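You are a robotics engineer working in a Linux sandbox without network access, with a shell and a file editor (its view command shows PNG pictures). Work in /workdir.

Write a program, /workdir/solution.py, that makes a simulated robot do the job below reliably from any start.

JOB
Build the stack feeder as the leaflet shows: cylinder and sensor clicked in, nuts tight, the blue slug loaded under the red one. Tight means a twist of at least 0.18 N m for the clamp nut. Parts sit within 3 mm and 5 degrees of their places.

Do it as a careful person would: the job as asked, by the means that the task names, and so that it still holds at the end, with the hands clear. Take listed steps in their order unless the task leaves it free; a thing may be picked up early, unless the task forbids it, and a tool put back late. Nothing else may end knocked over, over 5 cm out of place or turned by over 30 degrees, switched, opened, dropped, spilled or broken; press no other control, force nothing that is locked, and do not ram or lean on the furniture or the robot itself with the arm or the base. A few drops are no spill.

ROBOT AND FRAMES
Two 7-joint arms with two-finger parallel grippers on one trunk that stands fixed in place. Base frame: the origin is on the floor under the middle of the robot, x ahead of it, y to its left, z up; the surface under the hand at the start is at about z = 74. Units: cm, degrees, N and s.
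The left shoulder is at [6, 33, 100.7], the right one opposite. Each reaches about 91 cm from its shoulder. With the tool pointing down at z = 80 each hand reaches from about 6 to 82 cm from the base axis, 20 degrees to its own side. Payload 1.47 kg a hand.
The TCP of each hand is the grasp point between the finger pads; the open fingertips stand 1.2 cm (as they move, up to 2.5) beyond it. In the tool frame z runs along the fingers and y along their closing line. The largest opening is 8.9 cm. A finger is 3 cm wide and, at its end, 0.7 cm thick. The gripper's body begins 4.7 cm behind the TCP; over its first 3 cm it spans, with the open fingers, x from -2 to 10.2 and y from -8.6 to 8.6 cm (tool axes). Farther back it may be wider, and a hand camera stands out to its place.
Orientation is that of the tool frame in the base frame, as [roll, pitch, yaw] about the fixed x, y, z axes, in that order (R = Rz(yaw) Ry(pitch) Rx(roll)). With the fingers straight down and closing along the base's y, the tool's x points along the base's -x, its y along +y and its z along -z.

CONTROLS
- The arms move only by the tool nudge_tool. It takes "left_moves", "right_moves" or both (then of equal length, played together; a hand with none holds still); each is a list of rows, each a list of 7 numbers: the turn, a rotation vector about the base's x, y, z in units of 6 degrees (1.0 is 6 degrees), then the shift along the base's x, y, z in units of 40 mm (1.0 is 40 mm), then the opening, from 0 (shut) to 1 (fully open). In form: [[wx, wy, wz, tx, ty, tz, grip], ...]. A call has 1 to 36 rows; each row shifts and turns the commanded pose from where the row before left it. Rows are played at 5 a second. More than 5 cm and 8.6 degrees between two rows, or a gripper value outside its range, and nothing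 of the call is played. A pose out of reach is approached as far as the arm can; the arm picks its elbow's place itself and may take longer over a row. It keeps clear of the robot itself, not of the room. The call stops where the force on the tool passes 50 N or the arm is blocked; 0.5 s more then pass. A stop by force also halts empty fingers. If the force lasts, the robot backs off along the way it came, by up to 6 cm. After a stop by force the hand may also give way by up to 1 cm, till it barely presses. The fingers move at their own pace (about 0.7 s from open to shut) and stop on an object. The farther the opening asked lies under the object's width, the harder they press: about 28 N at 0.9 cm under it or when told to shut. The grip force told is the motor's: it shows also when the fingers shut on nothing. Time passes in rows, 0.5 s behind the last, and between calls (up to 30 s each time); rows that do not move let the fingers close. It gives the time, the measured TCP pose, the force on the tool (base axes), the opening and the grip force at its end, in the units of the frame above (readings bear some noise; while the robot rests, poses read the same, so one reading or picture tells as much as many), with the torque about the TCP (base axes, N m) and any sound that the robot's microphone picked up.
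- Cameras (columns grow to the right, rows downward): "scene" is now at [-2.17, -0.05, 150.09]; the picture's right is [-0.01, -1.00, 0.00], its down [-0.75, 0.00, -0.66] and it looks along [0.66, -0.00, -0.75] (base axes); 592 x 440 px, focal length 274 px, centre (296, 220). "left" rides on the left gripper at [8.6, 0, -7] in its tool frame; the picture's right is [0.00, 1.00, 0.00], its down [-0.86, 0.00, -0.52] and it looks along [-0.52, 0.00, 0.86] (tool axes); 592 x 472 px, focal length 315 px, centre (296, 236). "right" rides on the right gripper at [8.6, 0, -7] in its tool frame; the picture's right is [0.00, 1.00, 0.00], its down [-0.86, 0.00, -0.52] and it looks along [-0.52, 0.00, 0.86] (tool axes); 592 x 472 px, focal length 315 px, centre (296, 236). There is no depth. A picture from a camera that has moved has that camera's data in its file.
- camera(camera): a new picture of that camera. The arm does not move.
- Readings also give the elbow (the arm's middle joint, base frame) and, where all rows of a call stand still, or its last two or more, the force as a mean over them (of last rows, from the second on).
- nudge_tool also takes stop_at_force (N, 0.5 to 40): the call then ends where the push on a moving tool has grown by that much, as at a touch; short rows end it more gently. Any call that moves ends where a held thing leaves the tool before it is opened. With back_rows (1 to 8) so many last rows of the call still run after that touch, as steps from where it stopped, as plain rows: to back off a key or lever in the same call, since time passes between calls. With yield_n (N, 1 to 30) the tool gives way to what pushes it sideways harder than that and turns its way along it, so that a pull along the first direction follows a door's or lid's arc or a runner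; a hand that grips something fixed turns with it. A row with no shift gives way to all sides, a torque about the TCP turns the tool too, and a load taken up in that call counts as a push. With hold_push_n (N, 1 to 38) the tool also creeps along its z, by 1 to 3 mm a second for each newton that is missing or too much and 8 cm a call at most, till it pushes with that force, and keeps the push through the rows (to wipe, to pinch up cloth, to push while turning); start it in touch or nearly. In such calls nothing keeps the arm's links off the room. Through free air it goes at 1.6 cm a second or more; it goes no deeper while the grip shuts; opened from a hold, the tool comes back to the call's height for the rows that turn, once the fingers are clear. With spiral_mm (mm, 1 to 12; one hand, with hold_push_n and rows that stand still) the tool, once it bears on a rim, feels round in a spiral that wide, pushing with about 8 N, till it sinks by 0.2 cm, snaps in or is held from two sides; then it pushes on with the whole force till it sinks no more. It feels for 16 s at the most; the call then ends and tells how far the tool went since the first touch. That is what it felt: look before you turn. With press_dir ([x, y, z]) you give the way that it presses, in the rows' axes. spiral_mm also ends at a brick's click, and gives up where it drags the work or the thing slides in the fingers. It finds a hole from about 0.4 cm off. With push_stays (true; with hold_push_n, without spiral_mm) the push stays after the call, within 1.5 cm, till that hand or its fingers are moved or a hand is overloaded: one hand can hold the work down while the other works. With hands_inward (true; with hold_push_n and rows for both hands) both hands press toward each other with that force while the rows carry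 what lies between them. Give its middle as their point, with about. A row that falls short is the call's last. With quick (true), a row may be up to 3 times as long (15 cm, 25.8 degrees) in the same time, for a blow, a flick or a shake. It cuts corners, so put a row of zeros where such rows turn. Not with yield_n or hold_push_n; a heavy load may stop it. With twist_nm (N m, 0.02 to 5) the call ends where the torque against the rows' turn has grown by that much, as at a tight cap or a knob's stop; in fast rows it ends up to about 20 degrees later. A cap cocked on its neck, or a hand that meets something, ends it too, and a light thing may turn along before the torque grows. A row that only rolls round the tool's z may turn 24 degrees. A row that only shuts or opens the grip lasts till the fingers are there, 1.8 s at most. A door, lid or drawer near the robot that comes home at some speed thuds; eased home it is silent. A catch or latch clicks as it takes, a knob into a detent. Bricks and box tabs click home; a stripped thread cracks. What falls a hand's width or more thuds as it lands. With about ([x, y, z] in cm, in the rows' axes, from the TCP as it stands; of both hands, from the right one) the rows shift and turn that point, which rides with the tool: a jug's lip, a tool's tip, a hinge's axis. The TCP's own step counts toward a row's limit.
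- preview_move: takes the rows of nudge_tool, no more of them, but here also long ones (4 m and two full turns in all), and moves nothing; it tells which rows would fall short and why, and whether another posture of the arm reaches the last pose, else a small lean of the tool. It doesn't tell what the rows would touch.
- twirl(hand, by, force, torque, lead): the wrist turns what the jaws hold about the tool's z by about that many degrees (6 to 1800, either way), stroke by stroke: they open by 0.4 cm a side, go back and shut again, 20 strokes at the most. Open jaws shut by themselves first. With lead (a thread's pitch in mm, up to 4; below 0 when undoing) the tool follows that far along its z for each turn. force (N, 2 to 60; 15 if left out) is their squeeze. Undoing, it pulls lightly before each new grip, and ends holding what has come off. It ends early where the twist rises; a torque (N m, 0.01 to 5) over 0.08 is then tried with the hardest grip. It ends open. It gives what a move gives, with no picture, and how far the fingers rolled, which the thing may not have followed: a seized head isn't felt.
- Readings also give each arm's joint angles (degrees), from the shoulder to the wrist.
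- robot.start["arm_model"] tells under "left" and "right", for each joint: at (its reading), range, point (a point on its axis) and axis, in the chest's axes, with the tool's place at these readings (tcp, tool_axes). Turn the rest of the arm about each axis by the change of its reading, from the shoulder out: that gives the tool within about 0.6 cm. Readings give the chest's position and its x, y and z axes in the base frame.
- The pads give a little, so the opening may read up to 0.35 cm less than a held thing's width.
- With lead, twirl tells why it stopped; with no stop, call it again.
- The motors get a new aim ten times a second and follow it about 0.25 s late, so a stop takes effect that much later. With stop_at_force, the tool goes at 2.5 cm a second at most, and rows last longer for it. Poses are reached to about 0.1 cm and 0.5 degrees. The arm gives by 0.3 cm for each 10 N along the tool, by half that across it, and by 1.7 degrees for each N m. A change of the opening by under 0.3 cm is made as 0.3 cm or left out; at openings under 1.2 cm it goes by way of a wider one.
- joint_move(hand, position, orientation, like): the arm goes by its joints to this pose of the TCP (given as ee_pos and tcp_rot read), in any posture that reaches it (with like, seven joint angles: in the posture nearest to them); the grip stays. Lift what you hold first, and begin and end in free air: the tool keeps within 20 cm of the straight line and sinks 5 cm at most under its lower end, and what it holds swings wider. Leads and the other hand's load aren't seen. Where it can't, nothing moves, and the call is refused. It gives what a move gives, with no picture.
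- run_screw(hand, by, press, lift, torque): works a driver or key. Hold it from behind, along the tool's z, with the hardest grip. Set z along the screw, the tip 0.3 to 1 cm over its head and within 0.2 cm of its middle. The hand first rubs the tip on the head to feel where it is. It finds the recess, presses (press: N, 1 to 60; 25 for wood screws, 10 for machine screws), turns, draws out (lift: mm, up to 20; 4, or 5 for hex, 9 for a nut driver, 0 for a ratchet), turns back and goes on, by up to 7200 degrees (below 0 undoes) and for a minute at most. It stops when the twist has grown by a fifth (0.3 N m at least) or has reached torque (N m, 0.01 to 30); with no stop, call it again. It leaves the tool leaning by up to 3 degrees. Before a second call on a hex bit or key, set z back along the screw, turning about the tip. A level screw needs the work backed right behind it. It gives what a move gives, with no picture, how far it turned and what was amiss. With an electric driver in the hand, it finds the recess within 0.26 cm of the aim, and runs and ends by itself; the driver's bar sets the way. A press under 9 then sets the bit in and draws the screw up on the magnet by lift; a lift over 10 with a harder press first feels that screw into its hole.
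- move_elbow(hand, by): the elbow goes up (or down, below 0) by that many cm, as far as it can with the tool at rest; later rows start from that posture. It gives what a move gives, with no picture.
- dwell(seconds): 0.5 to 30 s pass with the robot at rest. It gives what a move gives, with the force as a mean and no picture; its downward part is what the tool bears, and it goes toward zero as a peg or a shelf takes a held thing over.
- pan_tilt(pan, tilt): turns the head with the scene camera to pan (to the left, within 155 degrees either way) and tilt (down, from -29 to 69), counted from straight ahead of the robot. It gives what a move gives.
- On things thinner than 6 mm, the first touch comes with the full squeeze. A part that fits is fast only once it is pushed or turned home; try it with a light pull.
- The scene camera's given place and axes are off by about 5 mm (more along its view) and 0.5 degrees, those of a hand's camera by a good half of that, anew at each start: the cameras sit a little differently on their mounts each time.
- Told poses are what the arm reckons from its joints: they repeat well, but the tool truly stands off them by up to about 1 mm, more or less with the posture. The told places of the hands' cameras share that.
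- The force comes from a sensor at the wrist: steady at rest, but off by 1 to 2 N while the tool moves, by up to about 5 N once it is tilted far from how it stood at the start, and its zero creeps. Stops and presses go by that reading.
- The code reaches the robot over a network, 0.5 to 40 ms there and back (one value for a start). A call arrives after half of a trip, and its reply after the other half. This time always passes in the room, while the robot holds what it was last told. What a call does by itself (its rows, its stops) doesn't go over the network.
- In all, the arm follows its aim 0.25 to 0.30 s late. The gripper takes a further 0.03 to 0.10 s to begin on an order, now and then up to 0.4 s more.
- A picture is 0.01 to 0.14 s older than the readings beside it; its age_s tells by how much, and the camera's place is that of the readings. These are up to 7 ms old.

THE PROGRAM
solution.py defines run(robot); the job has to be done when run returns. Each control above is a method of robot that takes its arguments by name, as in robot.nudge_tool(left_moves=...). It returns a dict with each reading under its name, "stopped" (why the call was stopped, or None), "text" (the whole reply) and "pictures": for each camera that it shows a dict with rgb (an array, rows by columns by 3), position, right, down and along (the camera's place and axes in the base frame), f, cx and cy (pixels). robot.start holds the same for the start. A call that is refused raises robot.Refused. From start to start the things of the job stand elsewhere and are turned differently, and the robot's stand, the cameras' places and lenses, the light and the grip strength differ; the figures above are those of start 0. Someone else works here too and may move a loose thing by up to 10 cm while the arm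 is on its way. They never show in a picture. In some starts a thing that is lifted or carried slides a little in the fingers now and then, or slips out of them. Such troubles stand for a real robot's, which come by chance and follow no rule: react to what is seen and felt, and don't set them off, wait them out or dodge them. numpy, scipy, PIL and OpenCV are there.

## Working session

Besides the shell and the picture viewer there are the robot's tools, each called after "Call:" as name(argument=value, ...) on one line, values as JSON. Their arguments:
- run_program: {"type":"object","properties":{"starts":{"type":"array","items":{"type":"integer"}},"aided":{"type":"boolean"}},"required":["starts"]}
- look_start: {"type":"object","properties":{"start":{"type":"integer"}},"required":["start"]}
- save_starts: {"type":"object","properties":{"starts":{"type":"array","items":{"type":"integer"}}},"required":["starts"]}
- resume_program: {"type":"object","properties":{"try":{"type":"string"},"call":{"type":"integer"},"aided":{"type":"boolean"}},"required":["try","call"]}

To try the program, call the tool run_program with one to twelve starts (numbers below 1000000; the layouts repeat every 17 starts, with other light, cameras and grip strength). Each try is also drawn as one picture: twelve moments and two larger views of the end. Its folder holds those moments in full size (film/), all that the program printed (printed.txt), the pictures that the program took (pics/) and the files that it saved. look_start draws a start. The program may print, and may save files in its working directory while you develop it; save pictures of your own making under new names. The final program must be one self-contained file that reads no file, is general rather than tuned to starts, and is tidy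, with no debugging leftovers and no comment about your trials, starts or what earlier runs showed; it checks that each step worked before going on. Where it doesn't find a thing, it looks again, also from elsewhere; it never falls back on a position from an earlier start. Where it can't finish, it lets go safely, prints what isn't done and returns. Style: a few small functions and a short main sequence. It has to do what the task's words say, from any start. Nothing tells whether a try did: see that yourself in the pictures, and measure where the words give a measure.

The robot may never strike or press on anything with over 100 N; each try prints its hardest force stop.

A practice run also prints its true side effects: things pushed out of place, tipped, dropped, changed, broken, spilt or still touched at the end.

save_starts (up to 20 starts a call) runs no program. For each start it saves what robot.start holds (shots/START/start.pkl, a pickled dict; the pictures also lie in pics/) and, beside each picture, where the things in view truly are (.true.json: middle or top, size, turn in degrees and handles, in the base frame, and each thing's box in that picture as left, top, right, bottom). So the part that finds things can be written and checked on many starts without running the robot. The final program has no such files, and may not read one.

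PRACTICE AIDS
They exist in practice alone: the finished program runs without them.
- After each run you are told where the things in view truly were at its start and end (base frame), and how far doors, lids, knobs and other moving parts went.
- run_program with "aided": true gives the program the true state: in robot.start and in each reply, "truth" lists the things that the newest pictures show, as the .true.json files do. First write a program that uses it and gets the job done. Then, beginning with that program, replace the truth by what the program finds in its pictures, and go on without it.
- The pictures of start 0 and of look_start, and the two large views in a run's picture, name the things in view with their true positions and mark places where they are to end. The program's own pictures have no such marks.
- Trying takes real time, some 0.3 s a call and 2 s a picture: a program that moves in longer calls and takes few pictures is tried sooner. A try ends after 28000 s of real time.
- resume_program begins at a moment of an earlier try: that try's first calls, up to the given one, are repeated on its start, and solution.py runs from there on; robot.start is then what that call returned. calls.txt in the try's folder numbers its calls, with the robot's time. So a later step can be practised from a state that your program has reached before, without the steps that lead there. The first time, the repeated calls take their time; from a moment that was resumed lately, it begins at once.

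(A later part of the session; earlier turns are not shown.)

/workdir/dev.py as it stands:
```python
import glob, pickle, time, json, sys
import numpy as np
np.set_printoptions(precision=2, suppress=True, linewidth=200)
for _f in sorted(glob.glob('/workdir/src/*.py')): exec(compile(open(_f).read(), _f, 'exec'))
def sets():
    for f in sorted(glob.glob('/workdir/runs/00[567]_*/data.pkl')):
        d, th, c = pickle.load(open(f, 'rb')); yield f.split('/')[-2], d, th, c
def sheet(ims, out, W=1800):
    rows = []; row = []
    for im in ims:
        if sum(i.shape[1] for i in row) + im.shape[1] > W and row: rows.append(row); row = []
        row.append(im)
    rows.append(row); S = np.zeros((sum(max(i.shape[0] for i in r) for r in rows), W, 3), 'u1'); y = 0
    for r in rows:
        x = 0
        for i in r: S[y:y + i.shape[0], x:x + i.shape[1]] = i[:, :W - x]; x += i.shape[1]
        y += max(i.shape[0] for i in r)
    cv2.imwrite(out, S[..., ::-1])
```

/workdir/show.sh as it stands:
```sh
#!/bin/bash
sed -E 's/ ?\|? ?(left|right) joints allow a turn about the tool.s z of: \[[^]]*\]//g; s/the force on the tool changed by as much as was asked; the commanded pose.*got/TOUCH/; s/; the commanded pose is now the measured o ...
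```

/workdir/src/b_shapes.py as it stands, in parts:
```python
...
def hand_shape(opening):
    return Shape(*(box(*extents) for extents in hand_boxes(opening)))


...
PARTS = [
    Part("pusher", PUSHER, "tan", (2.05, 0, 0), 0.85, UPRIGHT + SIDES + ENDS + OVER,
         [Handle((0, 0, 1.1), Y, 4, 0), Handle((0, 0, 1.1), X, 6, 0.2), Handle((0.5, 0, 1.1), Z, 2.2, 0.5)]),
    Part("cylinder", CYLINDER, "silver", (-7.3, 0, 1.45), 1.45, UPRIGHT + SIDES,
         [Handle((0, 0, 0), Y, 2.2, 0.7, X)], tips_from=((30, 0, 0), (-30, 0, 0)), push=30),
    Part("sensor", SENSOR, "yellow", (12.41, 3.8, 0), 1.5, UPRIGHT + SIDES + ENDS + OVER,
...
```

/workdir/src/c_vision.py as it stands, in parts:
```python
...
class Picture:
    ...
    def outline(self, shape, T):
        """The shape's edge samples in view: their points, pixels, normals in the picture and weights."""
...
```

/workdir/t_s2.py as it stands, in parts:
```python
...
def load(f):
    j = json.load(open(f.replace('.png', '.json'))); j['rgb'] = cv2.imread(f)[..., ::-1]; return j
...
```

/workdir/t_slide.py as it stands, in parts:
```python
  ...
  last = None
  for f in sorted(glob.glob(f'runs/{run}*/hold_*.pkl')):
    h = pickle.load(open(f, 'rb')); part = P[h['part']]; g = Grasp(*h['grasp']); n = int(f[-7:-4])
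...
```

```bash
cd /workdir && sed -i 's/grep -v "nudge_tool \\]\$/grep -v "nudge_tool {[^}]*}\\] *$\\|nudge_tool \\] *$/' show.sh && ./show.sh 013_start34 190 | head -150
```

```text
calibrated left [-0.1  -0.04  0.46] [-0.33  0.13 -0.06] [64.61  5.23 75.2 ] 0.84
calibrated right [ 0.02  0.1  -0.22] [-0.33 -0.11  0.31] [64.48  5.17 75.2 ] 0.86
recognised tube [73.82 -1.63 74.  ] [73.91 -1.75 74.  ] [ 0. -0. 53.] 0.72 [1. 1.]
plan tube right True 4.8 pick lean [ -4. -14.  -0.] 220.0 place lean [ -0. -15.  -0.] 189.0 [ 45.8 -27.   74. ] [ 0.  0. 68.]
  before grasp [ 0.06  0.02 -0.  ] [-0.   0.  -0.3] 0.89 truth [-0.06  0.03  0.  ] tilt 0/0
  gripped 4.73 [ 0.01  0.01 -0.09] [-0.  -0.1 -0. ]
  in hand [-0.01  0.01  0.  ] [ 0.1 -0.2  0. ] 0.81  in hand [-0.02  0.    0.01] [ 0.3 -0.3  0.1] 0.82 truth [-0.09  0.06 -0.03] tilt 0/0
    [52 t=101.2 nudge_tool {'stop_at_force': 2.5}] | stopped in row 13 (right hand): TOUCH
  set down [-0.03  0.1  -0.  ]
===== pusher [54]
recognised pusher [48.28 14.58 74.  ] [47.82 14.36 74.  ] [-0.  0. 74.] 0.78 [0.91 0.99]
plan pusher left True 4 pick lean [-0.  0.  0.] 278.0 place lean [0. 0. 0.] 117.0 [64.5  3.2 75.2] [ -0.   0. -90.]
  before grasp [-0.02 -0.03 -0.  ] [ 0.  -0.   0.7] 0.79 truth [-0.1   0.08  0.  ] tilt 0/0
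  gripped 4.0 [-0.04  0.02  0.02] [0.2 0.  0.2]
  in hand [ 0.06 -0.09  0.07] [ 0.  -0.1 -0.1] 0.83  in hand [ 0.05 -0.08  0.07] [ 0.  -0.2 -0.4] 0.86 truth [-0.18 -0.05  0.12] tilt 0/0
  base [ 0.16  0.04 -0.03] [ 0.   -0.    0.35] 0.76 miss [ 0.11  0.14 -2.01] [0.  0.  0.5]
  in hand [-0.02  0.03 -0.02] [ 0.  -0.1 -0.1] 0.83  in hand [ 0.    0.03 -0.05] [ 0.  -0.1 -0.3] 0.85 truth [-0.17 -0.08  0.07] tilt 0/0
  base [0.13 0.05 0.01] [0.01 0.   0.34] 0.72 miss [-0.02  0.02 -1.31] [-0.1  0.  -0.1]
    [80 t=150.1 nudge_tool {'stop_at_force': 4}] | stopped in row 15 (left hand): TOUCH
  lowered [ 0.06 -0.   -0.06]
  plate [ 0.11  0.06 -0.02] [0.   0.   0.34] 0.82
  sits [-0.01  0.    0.06] [0.1 0.2 0.2] 0.82 [np.float64(0.95), np.float64(0.93)]
===== cylinder [89]
recognised cylinder [64.38 32.05 74.  ] [64.74 32.69 75.3 ] [  1. 127. 127.] 0.7 [0.94 0.88]
plan cylinder left False 2.2 pick lean [-22.   0.   0.] 179.0 place lean [ 19. -32.   0.] 132.0 [51.  24.4 75.8] [ 18.  31. 117.]
  before grasp [ 0.01  0.03 -0.  ] [-0.  -0.   0.3] 0.71 truth [-0.15 -0.1   0.  ] tilt 90/90
  gripped 2.21 [-0.    0.06 -0.03] [-0.1  0.3 -0.1]
  in hand [-0.09  0.   -0.  ] [-0.   0.1 -0.1] 0.63  in hand [-0.12  0.    0.05] [-0.  -0.7 -0.3] 0.69 truth [-0.12 -0.08  0.01] tilt 30/30
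    [112 t=215.1 nudge_tool {'stop_at_force': 2.5}] | stopped in row 13 (left hand): TOUCH
  set down [ 0.04 -0.   -0.01]
recognised cylinder [51.09 24.36 75.77] [50.79 24.25 75.3 ] [ -0.   0. 120.] 0.66 [0.91 0.75]
plan cylinder left True 2.2 pick lean [-0. -0. -0.] 131.0 place lean [0. 0. 0.] 289.0 [64.6 12.6 76.6] [  0.   0. -90.]
  before grasp [ 0.02  0.03 -0.  ] [-0.  -0.   0.1] 0.64 truth [-0.11 -0.06  0.03] tilt 0/0
  gripped 2.21 [ 0.01 -0.02 -0.01] [-0. -0.  0.]
  in hand [-0.04  0.08  0.03] [ 0.   0.1 -0. ] 0.68  in hand [-0.05  0.08  0.04] [ 0.   0.1 -0.1] 0.69 truth [-0.11  0.05  0.01] tilt 0/0
  base [ 0.02 -0.03  0.01] [ 0.   -0.   -0.07] 0.83 miss [-0.06 -0.01 -2.58] [ 0.   0.1 -0.2]
  in hand [ 0.   -0.01  0.01] [ 0. -0. -0.] 0.68  in hand [ 0.   -0.01  0.02] [ 0.1 -0.1 -0. ] 0.68 truth [-0.17  0.06  0.02] tilt 0/0
  base [-0.   -0.02  0.01] [ 0.   -0.   -0.08] 0.83 miss [-0.05 -0.01 -1.97] [ 0.   0.1 -0.2]
    [140 t=264.9 nudge_tool {'stop_at_force': 4}] | stopped in row 11 (left hand): TOUCH
  lowered [0.09 0.   1.02]
    [141 t=272.3 nudge_tool {'hold_push_n': 30, 'spiral_mm': 2}] | the left tool went since the first touch: [-0.05, -0.09, -1.1] | heard: snap | stopped in row 8 (left hand): it sank and be
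  pressed [ 0.03 -0.05 -0.08]
  plate [ 0.01 -0.    0.02] [ 0.    0.   -0.02] 0.83
  sits [0.01 0.   0.02] [ 0.2 -0.6 -0.2] 0.77 [np.float64(0.75), np.float64(0.81)]
===== sensor [150]
recognised sensor [52.39 -9.89 74.  ] [52.35 -8.25 74.84] [89. 13. 13.] 0.78 [1.   0.99]
plan sensor right False 2 pick lean [29.  8.  0.] 278.0 place lean [30. 52.  0.] 75.0 [46.3  9.7 74. ] [  -0.   -0. -120.]
  before grasp [ 0.08 -0.07 -0.  ] [0.  0.  0.2] 0.92 truth [ 0.01  0.12 -0.02] tilt 90/90
  gripped 1.99 [-0.08 -0.04 -0.07] [0.  0.2 0.2]
  in hand [ 0.03 -0.02  0.05] [ 0.  -0.2  0. ] 0.51  in hand [-0.42 -0.    0.51] [-0.  -1.2 -0. ] 0.73 SLID truth [ 0.16 -0.1   0.5 ] tilt 0/1
    [174 t=336.6 nudge_tool {'stop_at_force': 2.5}] | stopped in row 18 (right hand): TOUCH
  set down [ 0.09 -0.01 -0.51]
recognised sensor [46.36  9.74 73.53] [46.61  9.63 74.04] [  -0.   -0. -121.] 0.71 [0.64 0.74]
plan sensor right True 1.6 pick lean [-0.  0.  0.] 167.0 place lean [0. 0. 0.] 112.0 [68.5 -7.1 75.2] [ -0.   0. -90.]
  before grasp [-0.1   0.01 -0.  ] [ 0.  -0.   0.6] 0.81 truth [-0.   -0.05 -0.02] tilt 0/0
  gripped 1.6 [ 0.04 -0.09 -0.01] [ 0.1  0.1 -0. ]
  in hand [0.02 0.06 0.02] [ 0.   0.1 -0. ] 0.72  in hand [-0.18  0.04  0.26] [ 0.2  1.6 -0. ] 0.84 SLID truth [0.   0.08 0.23] tilt 0/1
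  base [-0.18 -0.04  0.01] [-0.   -0.   -0.31] 0.77 miss [-0.2   0.05 -2.48] [-1.3  0.  -0.2]
  in hand [-0.    0.01 -0.02] [ 0.   0.1 -0. ] 0.85  in hand [-0.01  0.01 -0.01] [ 0.2  1.2 -0. ] 0.86 truth [0.   0.11 0.21] tilt 1/0
  base [-0.16 -0.06  0.02] [ 0.   -0.   -0.34] 0.78 miss [ 0.01 -0.01 -2.  ] [-0.3 -0.  -0.2]
    [204 t=400.1 nudge_tool {'stop_at_force': 4}] | stopped in row 16 (right hand): TOUCH
  lowered [-0.01 -0.06  0.26]
    [205 t=406.8 nudge_tool {'hold_push_n': 25, 'spiral_mm': 2}] | the right tool went since the first touch: [-0.1, -0.11, -0.13] | heard: snap | stopped in row 8 (right hand): it sank and 
  pressed [ 0.04 -0.07 -0.  ]
  plate [-0.15 -0.08 -0.02] [ 0.   -0.   -0.29] 0.86
  sits [-0.03  0.06  0.16] [ 0.3  0.3 -0.3] 0.67 [np.float64(0.6), np.float64(0.85)]
===== bridge [214]
recognised bridge [ 71.87 -18.15  74.  ] [ 71.44 -18.09  74.  ] [  0.  -0. -14.] 0.76 [0.81 0.7 ]
plan bridge right True 5.6 pick lean [ 0. -0.  0.] 117.0 place lean [0. 0. 0.] 208.0 [64.5 -2.  75.2] [  0.   0. -90.]
  before grasp [ 0.1   0.06 -0.  ] [-0.   0.  -0.1] 0.68 truth [-0.03 -0.07 -0.06] tilt 0/0
  gripped 5.6 [-0.05 -0.08 -0.01] [ 0.1 -0.1 -0.4]
  in hand [0.05 0.02 0.04] [-0.  -0.2  0. ] 0.59  in hand [0.06 0.02 0.04] [-0.2 -0.3  0. ] 0.59 truth [-0.01  0.07  0.03] tilt 0/0
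  base [0.02 0.01 0.06] [0.   0.   0.01] 0.88 miss [-0.01  0.05 -5.58] [ 0.1 -0.  -0.1]
  in hand [-0.01  0.02 -0.03] [-0. -0.  0.] 0.59  in hand [-0.02  0.01 -0.03] [-0.2 -0.1  0. ] 0.59 truth [-0.1   0.03 -0.01] tilt 0/0
  base [0.04 0.01 0.09] [ 0.    0.   -0.02] 0.89 miss [ 0.04  0.02 -4.89] [-0.  -0.3  0.2]
    [242 t=485.4 nudge_tool {'stop_at_force': 4}] | stopped in row 8 (right hand): TOUCH
  lowered [ 0.   -0.03 -0.03]
  plate [-0.    0.01 -0.02] [ 0.   -0.    0.03] 0.84
  sits [ 0.01  0.04 -0.06] [ 0.2 -0.3 -0.5] 0.76 [np.float64(0.65), np.float64(0.71)]
===== near nut [251]
recognised near nut [54.36  5.92 74.  ] [53.61  5.58 74.  ] [  -0.    0. -121.] 0.81 [0.98 0.99]
plan near nut left True 2.6 pick lean [-0.  0.  0.] 179.0 place lean [0. 0. 0.] 190.0 [60.3 -2.  78.7] [   0.    0. -113.]
  before grasp [ 0.05 -0.01  0.  ] [-0. -0.  0.] 0.7 truth [-0.16  0.03 -0.01] tilt 0/0
  gripped 2.55 [ 0.02  0.04 -0.02] [ 0.1 -0.3 -0.1]
  in hand [ 0.03 -0.04  0.03] [-0.   0.1 -0. ] 0.63  in hand [-0.01 -0.04  0.04] [-0.   1.9 -0. ] 0.66 truth [-0.2  -0.05  0.03] tilt 0/0
  base [0.17 0.06 0.07] [-0.  -0.   0.3] 0.85 miss [ 0.15  0.01 -2.13] [0.3 0.  0.5]
  in hand [-0.03  0.03 -0.02] [-0.   0.1 -0. ] 0.66  in hand [-0.05  0.03 -0.02] [-0.1  1.3 -0. ] 0.68 truth [-0.12 -0.05 -0.01] tilt 0/0
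  base [0.17 0.05 0.09] [-0.   -0.    0.29] 0.83 miss [ 0.03 -0.   -1.45] [-0.1  0.1  0.1]
    [276 t=546.4 nudge_tool {'stop_at_force': 4}] | stopped in row 9 (left hand): TOUCH
  lowered [-0.01 -0.03  0.57]
    [283 t=627.4 twirl ] fingers rolled: 1170.0 | strokes: 7
  twirled [-0.03  0.03 -0.28] [-0.46 -0.61 -0.  ]
    [284 t=687.3 twirl ] fingers rolled: 900.0 | strokes: 6
  twirled [-0.05 -0.01 -0.48] [ 0.01 -0.22  0.  ]
    [285 t=710.1 twirl ] fingers rolled: 110.0 | strokes: 3 | stopped: the twist at the wrist rose to the torque asked for
  twirled [ 0.02  0.02 -0.54] [-0.19  0.07  0.  ]
  plate [-0.   -0.03  0.01] [ 0.   -0.   -0.05] 0.84
  sits [ 0.03 -0.04 -0.04] [-0.9  0.2 -0.1] 0.71 [np.float64(0.99), np.float64(1.0)]
===== far nut [293]
recognised far nut [ 53.11 -21.76  74.  ] [ 52.61 -22.07  74.  ] [  0.   0. 144.] 0.68 [1.   0.99]
plan far nut right True 2.6 pick lean [-0.  0.  0.] 207.0 place lean [0. 0. 0.] 184.0 [68.7 -2.1 78.7] [  0.  -0. 180.]
  before grasp [ 0.11 -0.    0.  ] [-0. -0.  0.] 0.75 truth [-0.02  0.07 -0.01] tilt 0/0
  gripped 2.49 [-0.04 -0.02 -0.09] [ 0.   0.1 -0.2]
  in hand [-0.03  0.03 -0.01] [-0.   0.1  0. ] 0.69  in hand [-0.06  0.03  0.02] [-0.   0.9  0. ] 0.7 truth [-0.12 -0.02 -0.05] tilt 0/0
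  base [0.08 0.09 0.1 ] [0.   0.   0.01] 0.82 miss [ 0.13  0.11 -2.07] [ 0.   0.  -0.1]
  in hand [-0.02  0.07  0.  ] [-0.   0.1  0. ] 0.73  in hand [-0.05  0.06  0.03] [-0.1  0.5  0. ] 0.74 truth [-0.02  0.01 -0.01] tilt 0/0
  base [0.06 0.04 0.09] [0. 0. 0.] 0.83 miss [ 0.01 -0.   -1.54] [-0.   0.1 -0.2]
    [319 t=772.0 nudge_tool {'stop_at_force': 4}] | stopped in row 10 (right hand): TOUCH
  lowered [-0.   -0.03  0.58]
    [324 t=839.0 twirl ] fingers rolled: 1060.0 | strokes: 7
  twirled [ 0.02  0.06 -0.35] [-0.48  0.38  0.  ]
    [325 t=898.2 twirl ] fingers rolled: 900.0 | strokes: 6
  twirled [ 0.04  0.04 -0.5 ] [0.53 0.61 0.  ]
    [326 t=930.8 twirl ] fingers rolled: 207.0 | strokes: 4 | stopped: the twist at the wrist rose to the torque asked for
  twirled [ 0.01  0.05 -0.65] [-0.3   0.81  0.  ]
  plate [-0.01  0.02 -0.  ] [ 0.   -0.    0.03] 0.86
  sits [ 0.03 -0.04 -0.09] [-1.   0.2 -0. ] 0.79 [np.float64(1.0), np.float64(0.98)]
===== tube [335]
recognised tube [ 46.36 -27.28  74.  ] [ 45.67 -26.96  74.  ] [  -0.    0. -126.] 0.7 [0.92 0.99]
plan tube right True 4.8 pick lean [0. 0. 0.] 202.0 place lean [0. 0. 0.] 186.0 [64.5 -2.  78.7] [  0.   0. -90.]
  before grasp [ 0.06  0.03 -0.  ] [0.  0.  0.1] 0.79 truth [-0.03  0.03  0.  ] tilt 0/0
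  gripped 4.79 [ 0.04 -0.01 -0.04] [ 0.1 -0.  -0.3]
  in hand [-0.01  0.05  0.02] [ 0.1 -0.  -0. ] 0.79  in hand [-0.05  0.05  0.04] [ 0.1  0.2 -0. ] 0.77 truth [-0.03  0.03 -0.02] tilt 0/0
  base [0.05 0.04 0.07] [-0.   -0.   -0.17] 0.79 miss [ 0.1   0.12 -2.38] [-0.3 -0.3 -0.3]
  in hand [-0.01  0.01  0.03] [ 0.  -0.1 -0. ] 0.81  in hand [-0.14 -0.    0.09] [-0.1  1.1  0. ] 0.71 truth [-0.02 -0.01 -0.02] tilt 0/0
  base [0.07 0.05 0.08] [-0.   -0.   -0.15] 0.74 miss [ 0.04  0.03 -1.67] [ 0.2 -0.3 -0.3]
  lowered [-0.01 -0.05 -0.07]
  plate [ 0.   -0.    0.01] [ 0.   -0.    0.02] 0.86
  sits [-0.13  0.1  -0.  ] [ 0.6  1.4 -0.3] 0.73 [np.float64(0.47), np.float64(0.42)]
===== blue slug [372]
recognised blue slug [47.31  0.82 74.  ] [46.91  0.7  74.  ] [-0. -0. 69.] 0.75 [1. 1.]
plan blue slug right True 4 pick lean [-0. -0. -0.] 173.0 place lean [0. 0. 0.] 186.0 [64.5 -2.  87.9] [ 0. -0. 45.]
  before grasp [-0.07  0.02 -0.  ] [-0.  0. -0.] 0.7 truth [-0.03 -0.02 -0.05] tilt 0/0
  gripped 3.95 [ 0.07 -0.01 -0.07] [-0.1  0.5 -0.2]
  in hand [-0.03  0.08  0.02] [ 0.  -0.2 -0. ] 0.58  in hand [-0.22  0.05  0.17] [-0.1  1.3 -0. ] 0.77 SLID truth [0.12 0.01 0.15] tilt 0/1
  base [ 0.07  0.05 -0.02] [ 0.    0.   -0.09] 0.87 miss [ 0.22  0.22 -1.94] [-0.4  1.4 -0.4]
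  in hand [-0.01 -0.    0.01] [-0.   0.1 -0. ] 0.74  in hand [-0.02 -0.    0.03] [-0. -0. -0.] 0.74 truth [0.06 0.05 0.15] tilt 2/0
  base [0.   0.01 0.1 ] [ 0.   -0.    0.01] 0.71 miss [-0.07 -0.06 -1.13] [0.4 0.  0.1]
  lowered [-0.01 -0.02  0.02]
    [401 t=1078.6 nudge_tool ] | heard: thud
  in tube [-0.04 -0.2  -1.05] 0.99 0.0
TROUBLE it does not sit in its place [406]
  in tube [-0.03 -0.18 -1.08] 0.99 0.0
recognised blue slug [64.46 -2.04 87.99] [65.78  0.78 76.01] [ 69.  69. -69.] 0.4 [0. 0.]
recognised blue slug [64.46 -2.04 87.99] [71.06  1.63 74.  ] [  0.  -0. -46.] 0.36 [0. 0.]
recognised blue slug [64.46 -2.04 87.99] [64.53 -0.72 78.33] [ 30.  86. -32.] 0.45 [0. 0.]
recognised blue slug [64.47 -2.03 87.88] [65.79  0.82 76.01] [ 69.  69. -69.] 0.38 [0. 0.]
recognised blue slug [64.47 -2.03 87.88] [71.33  2.   76.01] [ 91.  52. -91.] 0.36 [0. 0.]
recognised blue slug [64.47 -2.03 87.88] [64.3  -7.65 76.58] [-71.  69.  66.] 0.45 [0. 0.]
TROUBLE it is nowhere to be seen [471]
```

```bash
cd /workdir && ./show.sh 013_start52 190 | grep -v "^  base\|^  plate\|^  before" | head -125; ls runs/013_start34/dbg_*c.jpg | head -12
```

```text
calibrated left [-0.01  0.06 -0.32] [ 0.12  0.03 -0.03] [69.37  0.2  75.2 ] 0.87
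calibrated right [ 0.22 -0.02 -0.01] [ 0.03 -0.09  0.15] [69.4   0.27 75.2 ] 0.87
===== pusher [32]
recognised pusher [ 53.57 -11.9   74.  ] [ 52.78 -11.77  74.  ] [-0. -0.  1.] 0.89 [0.85 0.85]
plan pusher right True 4 pick lean [-0. -0. -0.] 203.0 place lean [-0.  0.  0.] 296.0 [69.4 -1.8 75.2] [ -0.  -0. -90.]
  gripped 4.0 [ 0.02  0.01 -0.03] [ 0.  -0.1  0. ]
  in hand [0.01 0.09 0.07] [-0.   0.2  0. ] 0.82  in hand [-0.02  0.09  0.12] [ 0.  -0.6  0.1] 0.84 truth [ 0.06 -0.07  0.1 ] tilt 0/0
  in hand [-0.02 -0.01  0.02] [ 0.  -0.1  0. ] 0.86  in hand [-0.03 -0.01  0.03] [ 0.  -0.3  0. ] 0.86 truth [ 0.06 -0.11  0.07] tilt 0/0
    [57 t=106.4 nudge_tool {'stop_at_force': 4}] | stopped in row 15 (right hand): TOUCH
  lowered [ 0.04  0.02 -0.08]
  sits [ 0.05  0.01 -0.03] [ 0.  -0.1  0.2] 0.81 [np.float64(0.99), np.float64(0.95)]
===== cylinder [66]
recognised cylinder [81.87 21.88 74.  ] [81.75 23.21 75.3 ] [ 88. -21. -21.] 0.74 [0.89 0.85]
plan cylinder left False 2.2 pick lean [ 13. -24.   0.] 158.0 place lean [-37. -16.  -0.] 191.0 [50.6 26.8 75.8] [30.  0.  0.]
  gripped 2.2 [ 0.04  0.01 -0.04] [-0.  -0.4 -0.1]
  in hand [-0.04 -0.11  0.01] [-0.  -0.3 -0.1] 0.53  in hand [-0.11 -0.08  0.28] [-0.1 -2.5 -0.3] 0.57 truth [ 0.14 -0.2  -0.08] tilt 28/30
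    [90 t=168.9 nudge_tool {'stop_at_force': 2.5}] | stopped in row 10 (left hand): TOUCH
  set down [-0.01  0.05  0.17]
recognised cylinder [50.64 26.8  75.94] [50.63 26.84 75.3 ] [-0.  0.  4.] 0.74 [0.93 0.64]
plan cylinder left True 2.2 pick lean [-0.  0.  0.] 192.0 place lean [-0.  0.  0.] 112.0 [69.4  7.6 76.6] [ -0.  -0. -90.]
  gripped 2.2 [0.02 0.05 0.06] [-0.   0.4 -0. ]
  in hand [0.08 0.12 0.04] [-0.  -0.1  0. ] 0.59  in hand [0.05 0.11 0.07] [-0.  -0.3  0. ] 0.6 truth [ 0.1  -0.01  0.05] tilt 0/0
  in hand [-0.01 -0.01 -0.02] [-0. -0.  0.] 0.6  in hand [-0.01 -0.01 -0.03] [-0.  -0.1  0. ] 0.6 truth [ 0.11 -0.01  0.06] tilt 0/0
    [117 t=217.4 nudge_tool {'stop_at_force': 4}] | stopped in row 19 (left hand): TOUCH
  lowered [0.03 0.05 0.16]
    [118 t=231.1 nudge_tool {'hold_push_n': 30, 'spiral_mm': 2}] | the left tool went since the first touch: [-0.09, 0.0, -0.25] | heard: snap | stopped in row 8 (left hand): it sank and bea
  pressed [ 0.01  0.04 -0.1 ]
  sits [ 0.03 -0.   -0.03] [ 0.  -0.6  0. ] 0.77 [np.float64(0.77), np.float64(0.81)]
===== sensor [127]
recognised sensor [61.59 29.37 74.  ] [63.86 30.95 74.84] [ 81. -45. -45.] 0.8 [1. 1.]
plan sensor left False 2 pick lean [ 0. -0.  0.] 215.0 place lean [0. 0. 0.] 158.0 [54.7 -5.7 74.8] [  30. -110. -110.]
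  gripped 2.0 [ 0.01 -0.03  0.14] [ 0.1 -0.1 -0.1]
  in hand [-0.01  0.09  0.01] [ 0.   0.2 -0. ] 0.72  in hand [-0.02  0.11  0.06] [ 0.   1.5 -0.2] 0.83 SLID truth [0.09 0.09 0.09] tilt 90/91
    [150 t=294.9 nudge_tool {'stop_at_force': 2.5}] | stopped in row 14 (left hand): TOUCH
  set down [ 0.02  0.09 -0.04]
recognised sensor [54.76 -5.63 74.8 ] [54.78 -5.56 74.84] [  29. -110. -110.] 0.87 [0.92 0.9 ]
plan sensor right False 2 pick lean [-26. -15.  -0.] 93.0 place lean [52. 30.  0.] 97.0 [51.3  4.5 74. ] [  -0.   -0. -150.]
TROUBLE it has been moved [168]
  sits [-0.    0.1  -0.35] [-2.4 -0.   0.7] 0.44 [np.float64(0.0), np.float64(0.0)]
recognised sensor [54.76 -5.63 74.8 ] [ 53.13 -10.01  75.01] [-29. -87. -29.] 0.34 [0. 0.]
recognised sensor [54.76 -5.63 74.8 ] [ 51.77 -11.68  74.84] [ 47. -96. -96.] 0.84 [1. 1.]
plan sensor right False 2 pick lean [-0.  0.  0.] 246.0 place lean [-0.  0. -0.] 124.0 [53.5  0.7 74.8] [90.  0.  0.]
  gripped 2.0 [-0.02 -0.01 -0.11] [-0.1  0.2  0.1]
  in hand [ 0.04 -0.08  0.05] [-0.   0.3  0. ] 0.83  in hand [ 0.07 -0.08  0.04] [-0.   0.9  0. ] 0.85 truth [ 0.12 -0.01  0.11] tilt 90/90
    [198 t=400.2 nudge_tool {'stop_at_force': 2.5}] | stopped in row 14 (right hand): TOUCH
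  set down [ 0.07 -0.03 -0.07]
  sits [-0.05  0.05 -0.23] [-2.  -0.1  0.1] 0.48 [np.float64(0.0), np.float64(0.0)]
recognised sensor [53.57  0.7  74.77] [53.51  0.68 74.84] [90. -0. -0.] 0.82 [1. 1.]
plan sensor right False 2 pick lean [30. -0.  0.] 303.0 place lean [52. 30.  0.] 98.0 [51.5  5.2 74. ] [  -0.   -0. -150.]
  gripped 2.0 [ 0.09 -0.02  0.02] [-0.1  0.  -0.2]
  in hand [ 0.15 -0.03  0.16] [0.  0.2 0. ] 0.65  in hand [-0.3  -0.    0.64] [-0.   0.2 -0. ] 0.81 SLID truth [ 0.19 -0.26  0.46] tilt 1/0
    [234 t=483.5 nudge_tool {'stop_at_force': 2.5}] | stopped in row 18 (right hand): TOUCH
  set down [ 0.05  0.03 -0.49]
  sits [-0.05  0.04 -0.2 ] [-1.7  0.2  1.1] 0.42 [np.float64(0.0), np.float64(0.0)]
recognised sensor [51.56  5.27 73.55] [51.53  5.07 74.04] [   0.    0. -150.] 0.76 [0.66 0.56]
plan sensor left False 1.6 pick lean [-30.  52.   0.] 59.0 place lean [-60.   0.   0.] 99.0 [50.3 23.5 74. ] [ -0.  -0. -90.]
  gripped 1.6 [-0.03 -0.06 -0.08] [ 0.2  0.3 -0. ]
  in hand [-0.03  0.16 -0.04] [ 0.  -0.2  0. ] 0.65  in hand [-0.52  0.14  0.42] [ 0.1 -1.4  0. ] 0.86 SLID truth [0.16 0.03 0.31] tilt 1/1
    [268 t=554.5 nudge_tool {'stop_at_force': 2.5}] | stopped in row 16 (left hand): TOUCH
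  set down [-0.04 -0.05 -0.32]
  sits [-0.03  0.04 -0.21] [-1.9 -0.2  1. ] 0.48 [np.float64(0.0), np.float64(0.0)]
recognised sensor [50.23 23.45 73.72] [50.2  23.44 74.04] [  0.  -0. -92.] 0.75 [0.49 0.67]
plan sensor right True 2 pick lean [-0. -7. -0.] 234.0 place lean [-0. -7. -0.] 197.0 [ 73.2 -12.2  75.2] [ -0.  -0. -90.]
  gripped 2.0 [ 0.16  0.02 -0.14] [ 0.4  0.1 -0.1]
  in hand [ 0.02 -0.04  0.06] [-0.  -0.1 -0. ] 0.81  in hand [-0.14 -0.03  0.26] [ 0.   0.8 -0. ] 0.91 SLID truth [ 0.19 -0.11  0.21] tilt 0/1
  in hand [ 0.01 -0.   -0.01] [-0.  -0.1 -0. ] 0.91  in hand [-0.07  0.    0.09] [-0.   0.1 -0. ] 0.85 truth [ 0.23 -0.02  0.25] tilt 1/0
    [307 t=641.2 nudge_tool {'stop_at_force': 4}] | stopped in row 10 (right hand): TOUCH
  lowered [-0.06 -0.01  1.19]
    [308 t=643.9 nudge_tool {'hold_push_n': 25, 'spiral_mm': 2}] | the right tool went since the first touch: [-0.11, 0.01, -1.15] | heard: snap | stopped in row 8 (right hand): it sank and 
  pressed [-0.11  0.04 -0.03]
  sits [ 0.02 -0.03  0.17] [-0.9 -0.4  0.5] 0.74 [np.float64(0.6), np.float64(0.57)]
===== bridge [318]
recognised bridge [ 60.18 -30.97  74.  ] [ 59.37 -30.75  74.  ] [ -0.   0. 172.] 0.8 [0.66 0.52]
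plan bridge right True 5.6 pick lean [-0. -0. -0.] 101.0 place lean [-0.  0.  0.] 202.0 [69.4 -6.9 75.2] [-0.  0. 90.]
  gripped 5.6 [ 0.06 -0.01 -0.02] [ 0.2 -0.1 -0.3]
  in hand [-0.16 -0.02 -0.05] [-0.   0.1 -0. ] 0.59  in hand [-0.17 -0.02 -0.05] [ 0.   0.3 -0.1] 0.59 truth [ 0.12 -0.09 -0.06] tilt 0/0
  in hand [-0.03 -0.01  0.05] [ 0.   0.2 -0. ] 0.58  in hand [-0.03 -0.01  0.06] [ 0.   0.2 -0.1] 0.59 truth [ 0.05 -0.02 -0.  ] tilt 0/0
    [344 t=714.3 nudge_tool {'stop_at_force': 4}] | stopped in row 19 (right hand): TOUCH
  lowered [-0.06  0.05  3.07]
    [345 t=723.1 nudge_tool {'hold_push_n': 8, 'spiral_mm': 2}] | the right tool went since the first touch: [0.06, -0.06, -3.07] | stopped in row 8 (right hand): it sank and bears again, or
  pressed [ 0.06  0.   -0.02]
  sits [ 0.07  0.02 -0.04] [-0.  -0.2 -0. ] 0.81 [np.float64(0.47), np.float64(0.59)]
===== near nut [355]
recognised near nut [ 74.   -25.91  74.  ] [ 72.72 -26.1   74.  ] [  0.   0. 145.] 0.77 [0.98 0.98]
plan near nut right True 2.6 pick lean [-7. -1. -0.] 266.0 place lean [ 3. -6.  0.] 181.0 [65.2 -6.9 78.7] [  -0.   -0. -113.]
  gripped 2.6 [0.08 0.04 0.05] [0.1 0.  0.1]
  in hand [-0.04 -0.07 -0.05] [-0.  0. -0.] 0.63  in hand [-0.05 -0.07 -0.06] [-0.1  0.8 -0. ] 0.66 truth [-0.02 -0.09 -0.  ] tilt 0/0
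  in hand [-0.03  0.04 -0.  ] [-0. -0. -0.] 0.68  in hand [-0.07  0.03  0.03] [-0.2  0.7 -0. ] 0.7 truth [ 0.03 -0.01 -0.05] tilt 0/0
    [381 t=787.4 nudge_tool {'stop_at_force': 4}] | stopped in row 10 (right hand): TOUCH
  lowered [0.05 0.   0.63]
    [386 t=856.7 twirl ] fingers rolled: 1070.0 | strokes: 7
  twirled [ 0.05 -0.05 -0.21] [0.67 0.06 0.  ]
    [387 t=916.4 twirl ] fingers rolled: 900.0 | strokes: 6
  twirled [ 0.05 -0.02 -0.3 ] [-0.08 -0.63 -0.  ]
    [388 t=949.5 twirl ] fingers rolled: 206.0 | strokes: 4 | stopped: the twist at the wrist rose to the torque asked for
  twirled [ 0.03 -0.05 -0.34] [ 0.68 -0.87  0.  ]
  sits [ 0.02 -0.07 -0.03] [-1.6 -0.2 -0. ] 0.76 [np.float64(0.97), np.float64(0.96)]
===== far nut [397]
recognised far nut [60.15 10.08 74.  ] [59.01  9.87 74.  ] [  -0.    0. -142.] 0.77 [0.99 0.99]
plan far nut right True 2.6 pick lean [ 4. -5.  0.] 180.0 place lean [ 3. -6.  0.] 179.0 [73.6 -6.9 78.7] [  -0.   -0. -158.]
  gripped 2.6 [-0.04  0.02  0.01] [-0.4  0.1  0.4]
  in hand [-0.05 -0.05 -0.02] [-0. -0. -0.] 0.68  in hand [-0.06 -0.05 -0.01] [-0.2 -0.1 -0. ] 0.67 truth [ 0.06 -0.07  0.04] tilt 1/0
  in hand [-0.01  0.02  0.01] [-0.  -0.1 -0. ] 0.66  in hand [-0.01  0.02  0.03] [-0.2 -1.  -0. ] 0.67 truth [-0.01 -0.03 -0.05] tilt 0/0
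    [424 t=1025.3 nudge_tool {'stop_at_force': 4}] | stopped in row 9 (right hand): TOUCH
  lowered [0.03 0.01 0.65]
    [429 t=1092.7 twirl ] fingers rolled: 1060.0 | strokes: 7
  twirled [ 0.03  0.07 -0.01] [-0.42 -1.32 -0.  ]
    [430 t=1135.0 twirl ] fingers rolled: 119.0 | strokes: 7 | stopped: the arm has no room for the strokes
  twirled [-0.01  0.12 -0.  ] [ 0.09 -1.11  0.  ]
    [431 t=1182.3 twirl ] fingers rolled: 308.0 | strokes: 7 | stopped: the arm has no room for the strokes
  twirled [ 0.03  0.01 -0.09] [ 0.1  -1.06  0.  ]
    [432 t=1193.9 twirl ] fingers rolled: 53.0 | strokes: 4 | stopped: the arm has no room for the strokes
  twirled [-0.05  0.05 -0.07] [ 0.21 -1.11  0.  ]
    [433 t=1254.9 twirl ] fingers rolled: 322.0 | strokes: 10
  twirled [ 0.03  0.04 -0.2 ] [-0.07 -1.08 -0.  ]
    [434 t=1257.6 twirl ] fingers rolled: 0.0 | strokes: 0 | stopped: the wrist has no room to roll
  twirled [-0.01  0.   -0.2 ] [-0.29 -1.04 -0.  ]
TROUBLE it does not get tight [435]
  sits [ 0.02 -0.04  0.05] [-0.9 -0.   0.1] 0.79 [np.float64(0.97), np.float64(0.96)]
    [445 t=1308.6 twirl ] fingers rolled: 349.0 | strokes: 4 | stopped: the twist at the wrist rose to the torque asked for
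  twirled [-0.02 -0.05 -0.09] [ 0.29 -1.88  0.  ]
  sits [-0.01 -0.04 -0.05] [-0.9  0.1  0. ] 0.79 [np.float64(0.97), np.float64(0.97)]
===== tube [453]
recognised tube [ 77.22 -33.07  74.  ] [ 75.12 -32.52  74.  ] [ 0. -0. 96.] 0.89 [0.84 0.97]
plan tube right True 4.8 pick lean [ 0. -0.  0.] 196.0 place lean [-0.  0.  0.] 180.0 [69.4 -6.9 78.7] [ -0.   0. 135.]
runs/013_start34/dbg_089c.jpg
runs/013_start34/dbg_1051c.jpg
runs/013_start34/dbg_150c.jpg
runs/013_start34/dbg_214c.jpg
runs/013_start34/dbg_251c.jpg
runs/013_start34/dbg_293c.jpg
runs/013_start34/dbg_335c.jpg
runs/013_start34/dbg_372c.jpg
runs/013_start34/dbg_406c.jpg
runs/013_start34/dbg_409c.jpg
runs/013_start34/dbg_474c.jpg
runs/013_start34/dbg_538c.jpg
```

```bash
cd /workdir && cp $(ls runs/013_start34/dbg_*c.jpg | sed -n 8p) v/a.jpg; ls runs/013_start34/pics | grep "^40"
```

```text
404_right.json
404_right.png
407_right.json
407_right.png
```

View /workdir/v/a.jpg

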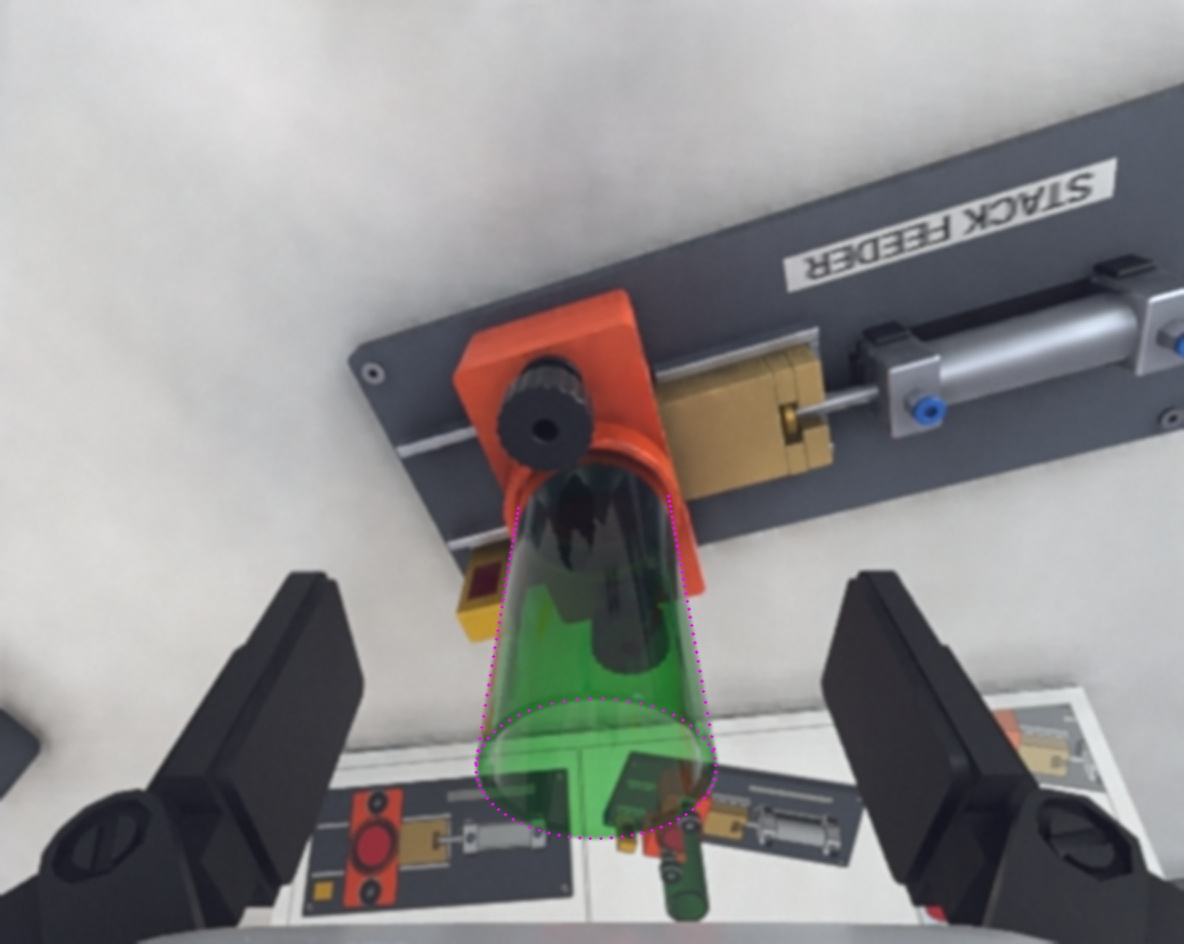

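```bash
cd /workdir && python -c "
import cv2,glob
a=cv2.imread('runs/013_start34/dbg_406c.jpg'); 
f=sorted(glob.glob('runs/013_start52/dbg_[45]*c.jpg')); print(f)
cv2.imwrite('v/a.jpg',a)"; ./show.sh 013_start52 190 | grep -v "^  plate\|^  before" | sed -n '/===== tube/,$p' | head -50
```

```text
['runs/013_start52/dbg_442c.jpg', 'runs/013_start52/dbg_453c.jpg', 'runs/013_start52/dbg_491c.jpg', 'runs/013_start52/dbg_515c.jpg', 'runs/013_start52/dbg_547c.jpg', 'runs/013_start52/dbg_550c.jpg']
===== tube [453]
recognised tube [ 77.22 -33.07  74.  ] [ 75.12 -32.52  74.  ] [ 0. -0. 96.] 0.89 [0.84 0.97]
plan tube right True 4.8 pick lean [ 0. -0.  0.] 196.0 place lean [-0.  0.  0.] 180.0 [69.4 -6.9 78.7] [ -0.   0. 135.]
  gripped 4.8 [ 0.02 -0.01 -0.05] [ 0.3 -0.4  0.1]
  in hand [-0.   -0.06  0.04] [-0.   0.1  0. ] 0.51  in hand [-0.17 -0.04  1.12] [ 0.2  1.5 -0. ] 0.68 SLID truth [0.25 0.01 0.08] tilt 1/2
  base [0.07 0.04 0.03] [-0.   -0.   -0.03] 0.82 miss [ 0.1  -0.05 -1.28] [-0.7  1.6 -0.1]
  in hand [ 0.01 -0.01 -0.02] [ 0.   0.7 -0. ] 0.61  in hand [-0.16  0.04  0.14] [0.2 0.4 0. ] 0.73 SLID truth [0.35 0.11 0.31] tilt 1/1
  base [0.03 0.03 0.04] [-0.   -0.    0.07] 0.79 miss [ 0.06 -0.04 -1.54] [-0.6  0.4  0.1]
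    [478 t=1369.9 nudge_tool {'stop_at_force': 4}] | stopped in row 12 (right hand): TOUCH
  lowered [-0.01 -0.02  0.71]
    [479 t=1387.8 nudge_tool {'hold_push_n': 8, 'spiral_mm': 2}] | the right tool went since the first touch: [0.03, -0.02, -0.03]
  pressed [ 0.03 -0.07 -0.27]
  sits [ 0.09 -0.02 -0.03] [-0.  -0.4  1.6] 0.82 [np.float64(0.4), np.float64(0.54)]
===== blue slug [491]
recognised blue slug [ 51.98 -23.34  74.  ] [ 51.21 -23.28  74.  ] [  0.  -0. -39.] 0.78 [1. 1.]
plan blue slug right True 4 pick lean [-0. -0. -0.] 186.0 place lean [-0.  0.  0.] 180.0 [69.4 -6.9 87.9] [ -0.   0. -22.]
  gripped 3.96 [ 0.05  0.02 -0.04] [-0.  -0.  -0.3]
    [509 t=1451.1 nudge_tool ] | heard: thud | stopped in row 6 (right hand): the held thing left the tool
TROUBLE the right hand did not get to its aim [511]
  in tube [0.06 0.02 2.1 ] 0.9 0.0
recognised blue slug [ 52.39 -22.28  90.22] [ 54.84 -23.06  76.01] [ 31.  86. -31.] 0.4 [1. 1.]
recognised blue slug [ 52.39 -22.28  90.22] [ 56.55 -24.03  74.  ] [-0. -0.  3.] 0.78 [1. 1.]
plan blue slug right True 4 pick lean [-0. -0. -0.] 254.0 place lean [-0.  0.  0.] 135.0 [69.4 -6.9 87.9] [ -0.   0. 135.]
  gripped 3.92 [-0.02  0.02 -0.05] [0.1 0.  0.1]
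  in hand [ 0.22 -0.11  0.15] [-0.  -0.2 -0. ] 0.54  in hand [-0.03 -0.12  0.65] [0.  2.3 0. ] 0.84 SLID truth [0.16 0.   0.11] tilt 0/2
  base [ 0.01 -0.02 -0.02] [ 0.    0.   -0.06] 0.8 miss [ 0.06  0.01 -1.27] [-1.8  0.9 -0. ]
  in hand [0.01 0.02 0.02] [-0.  -0.1  0. ] 0.87  in hand [0.   0.02 0.02] [-0. -0.  0.] 0.87 truth [0.17 0.04 0.11] tilt 2/0
  base [ 0.04 -0.03 -0.02] [0.   0.   0.01] 0.79 miss [ 0.01 -0.03 -1.28] [-0.1  0.3  0.1]
  lowered [-0.06  0.04  0.  ]
  in tube [ 0.14 -0.17 -1.1 ] 0.99 0.0
TROUBLE it does not sit in its place [547]
  in tube [ 0.15 -0.15 -1.11] 0.99 0.0
recognised blue slug [69.38 -6.92 87.86] [69.94 -5.63 76.01] [ 37.  84. -37.] 0.44 [0. 0.]
recognised blue slug [69.38 -6.92 87.86] [69.88 -0.2  76.01] [ 68.  70. -68.] 0.53 [0. 0.]
recognised blue slug [69.38 -6.92 87.86] [69.84 -6.03 77.55] [  2. -15.  47.] 0.53 [0. 0.]
recognised blue slug [69.4  -6.94 87.89] [66.86 -6.58 76.01] [-62.  74.  62.] 0.45 [0. 0.]
recognised blue slug [69.4  -6.94 87.89] [68.61 -1.25 76.01] [ 15.  89. -15.] 0.48 [0. 0.]
recognised blue slug [69.4  -6.94 87.89] [68.13 -2.02 80.69] [-132.   -1.  115.] 0.55 [0. 0.]
recognised blue slug [ 52.39 -22.28  90.22] [ 52.4  -25.33  76.01] [-43.  82.  43.] 0.18 [0. 0.]
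recognised blue slug [ 52.39 -22.28  90.22] [ 60.2  -17.95  76.01] [-100.   43.  100.] 0.26 [0. 0.]
recognised blue slug [ 52.39 -22.28  90.22] [ 57.44 -17.79  78.63] [ -4.   3. -17.] 0.3 [0. 0.]
TROUBLE it is nowhere to be seen [620]
  in tube [ 0.12 -0.17 -1.12] 0.99 0.0
recognised blue slug [69.38 -6.92 87.86] [70.18 -5.46 76.01] [ 43.  82. -43.] 0.47 [0. 0.]
recognised blue slug [69.38 -6.92 87.86] [65.92 -6.72 76.01] [-69.  70.  69.] 0.55 [0. 0.]
recognised blue slug [69.38 -6.92 87.86] [69.67 -5.84 77.4 ] [  1. -16.  97.] 0.53 [0. 0.]
recognised blue slug [69.4  -6.94 87.89] [71.7  -7.48 76.01] [-100.   42.  100.] 0.45 [0. 0.]
recognised blue slug [69.4  -6.94 87.89] [71.2  -0.54 76.01] [-124.    7.  124.] 0.44 [0. 0.]
recognised blue slug [69.4  -6.94 87.89] [69.86 -6.04 77.53] [ 15.  -5. -88.] 0.55 [0. 0.]
recognised blue slug [ 52.39 -22.28  90.22] [ 51.35 -22.7   76.01] [ 97.  46. -97.] 0.21 [0. 0.]
```

View /workdir/v/a.jpg

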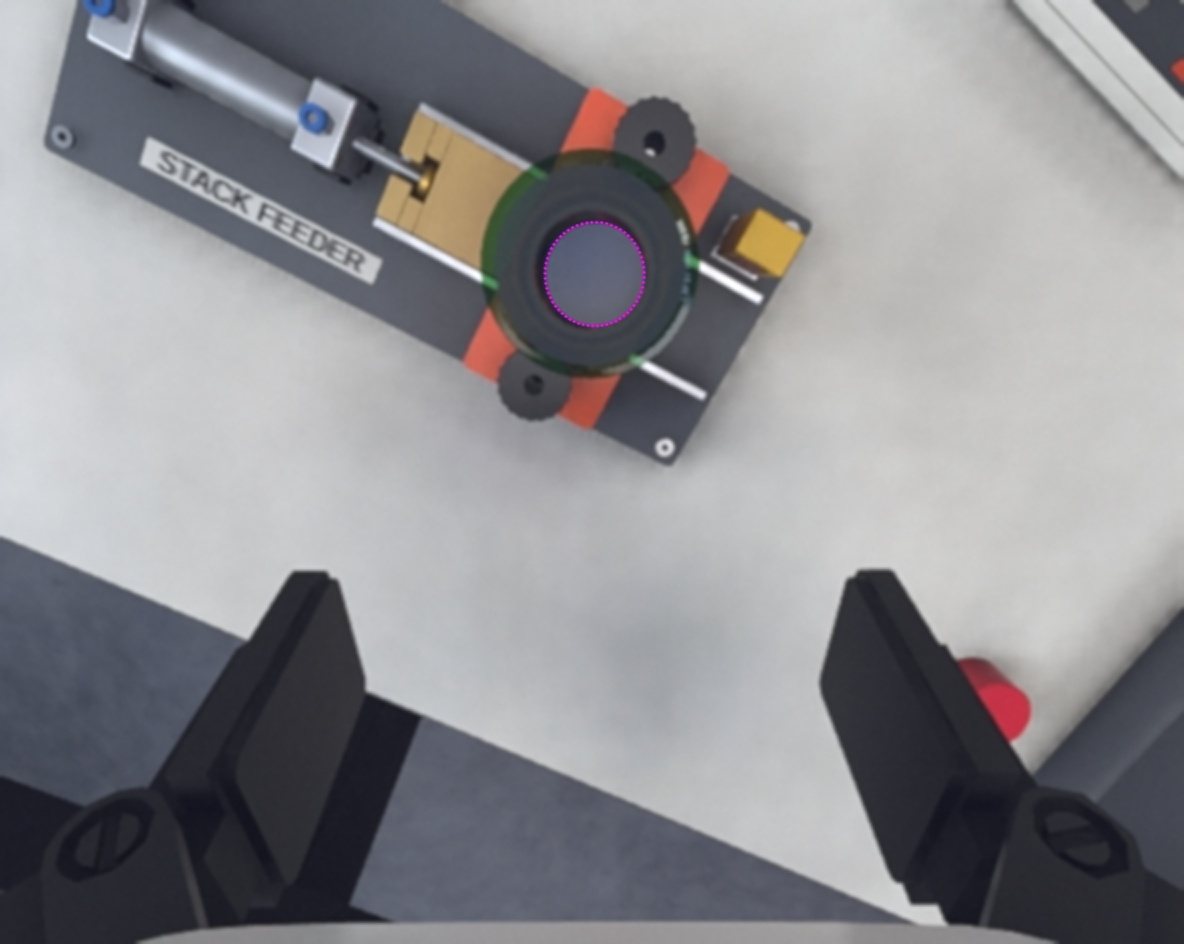

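```bash
cd /workdir && python -c "
import cv2,glob,numpy as np
ims=[cv2.imread(f)[100:450,400:800] for f in ['runs/013_start34/dbg_406c.jpg','runs/013_start52/dbg_515c.jpg','runs/013_start52/dbg_547c.jpg']]
for i in ims: print(i[150:200,170:220].reshape(-1,3).mean(0)[::-1]/200)
cv2.imwrite('v/a.jpg',np.hstack(ims))"
```

```text
[0.477166 0.499014 0.598294]
[0.342732 0.338734 0.375514]
[0.497788 0.521974 0.624642]
```

View /workdir/v/a.jpg

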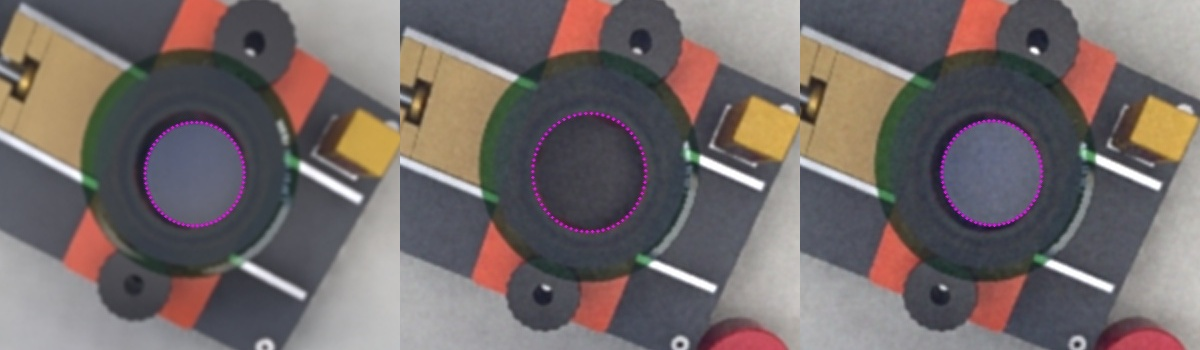

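```bash
cd /workdir && cat > t_hv2.py <<'E'
from dev import *
P = {p.name: p for p in PARTS}
ims = []
for spec in sys.argv[1:]:
    run, n = spec.split(':')
    f = min(glob.glob(f'runs/{run}*/hold_*.pkl'), key=lambda f: abs(int(f.split('_')[-1][:-4]) - int(n)))
    h = pickle.load(open(f, 'rb')); part = P[h['part']]
    pic = Picture(h['shot'], h['fix']); pic.screens = [(hand_shape(round(h['width'], 1)), h['tool'])]
    T = h['tool'] @ h['offset']; px = pic.outline(part.shape, T)[1]
    lo = np.maximum(px.min(0) - 15, 0).astype(int); hi = (px.max(0) + 15).astype(int)
    k = min(580 / (hi - lo).max(), 5)
    im = cv2.resize(np.clip(pic.image[lo[1]:hi[1], lo[0]:hi[0]] * 200, 0, 255).astype('u1'), None, fx=k, fy=k, interpolation=cv2.INTER_CUBIC)
    for p in px: cv2.circle(im, tuple(np.round(((p - lo + .5) * k - .5) * 8).astype(int)), 10, (255, 0, 255), -1, cv2.LINE_AA, 3)
    cv2.putText(im, spec, (3, 14), 0, .5, (0, 255, 255)); ims.append(im)
sheet(ims, 'v/a.png', 1760)
E
python t_hv2.py 013_start34:171 013_start34:199 013_start52:231 013_start52:265 013_start34:394 013_start52:473
```

```text
(no output)
```

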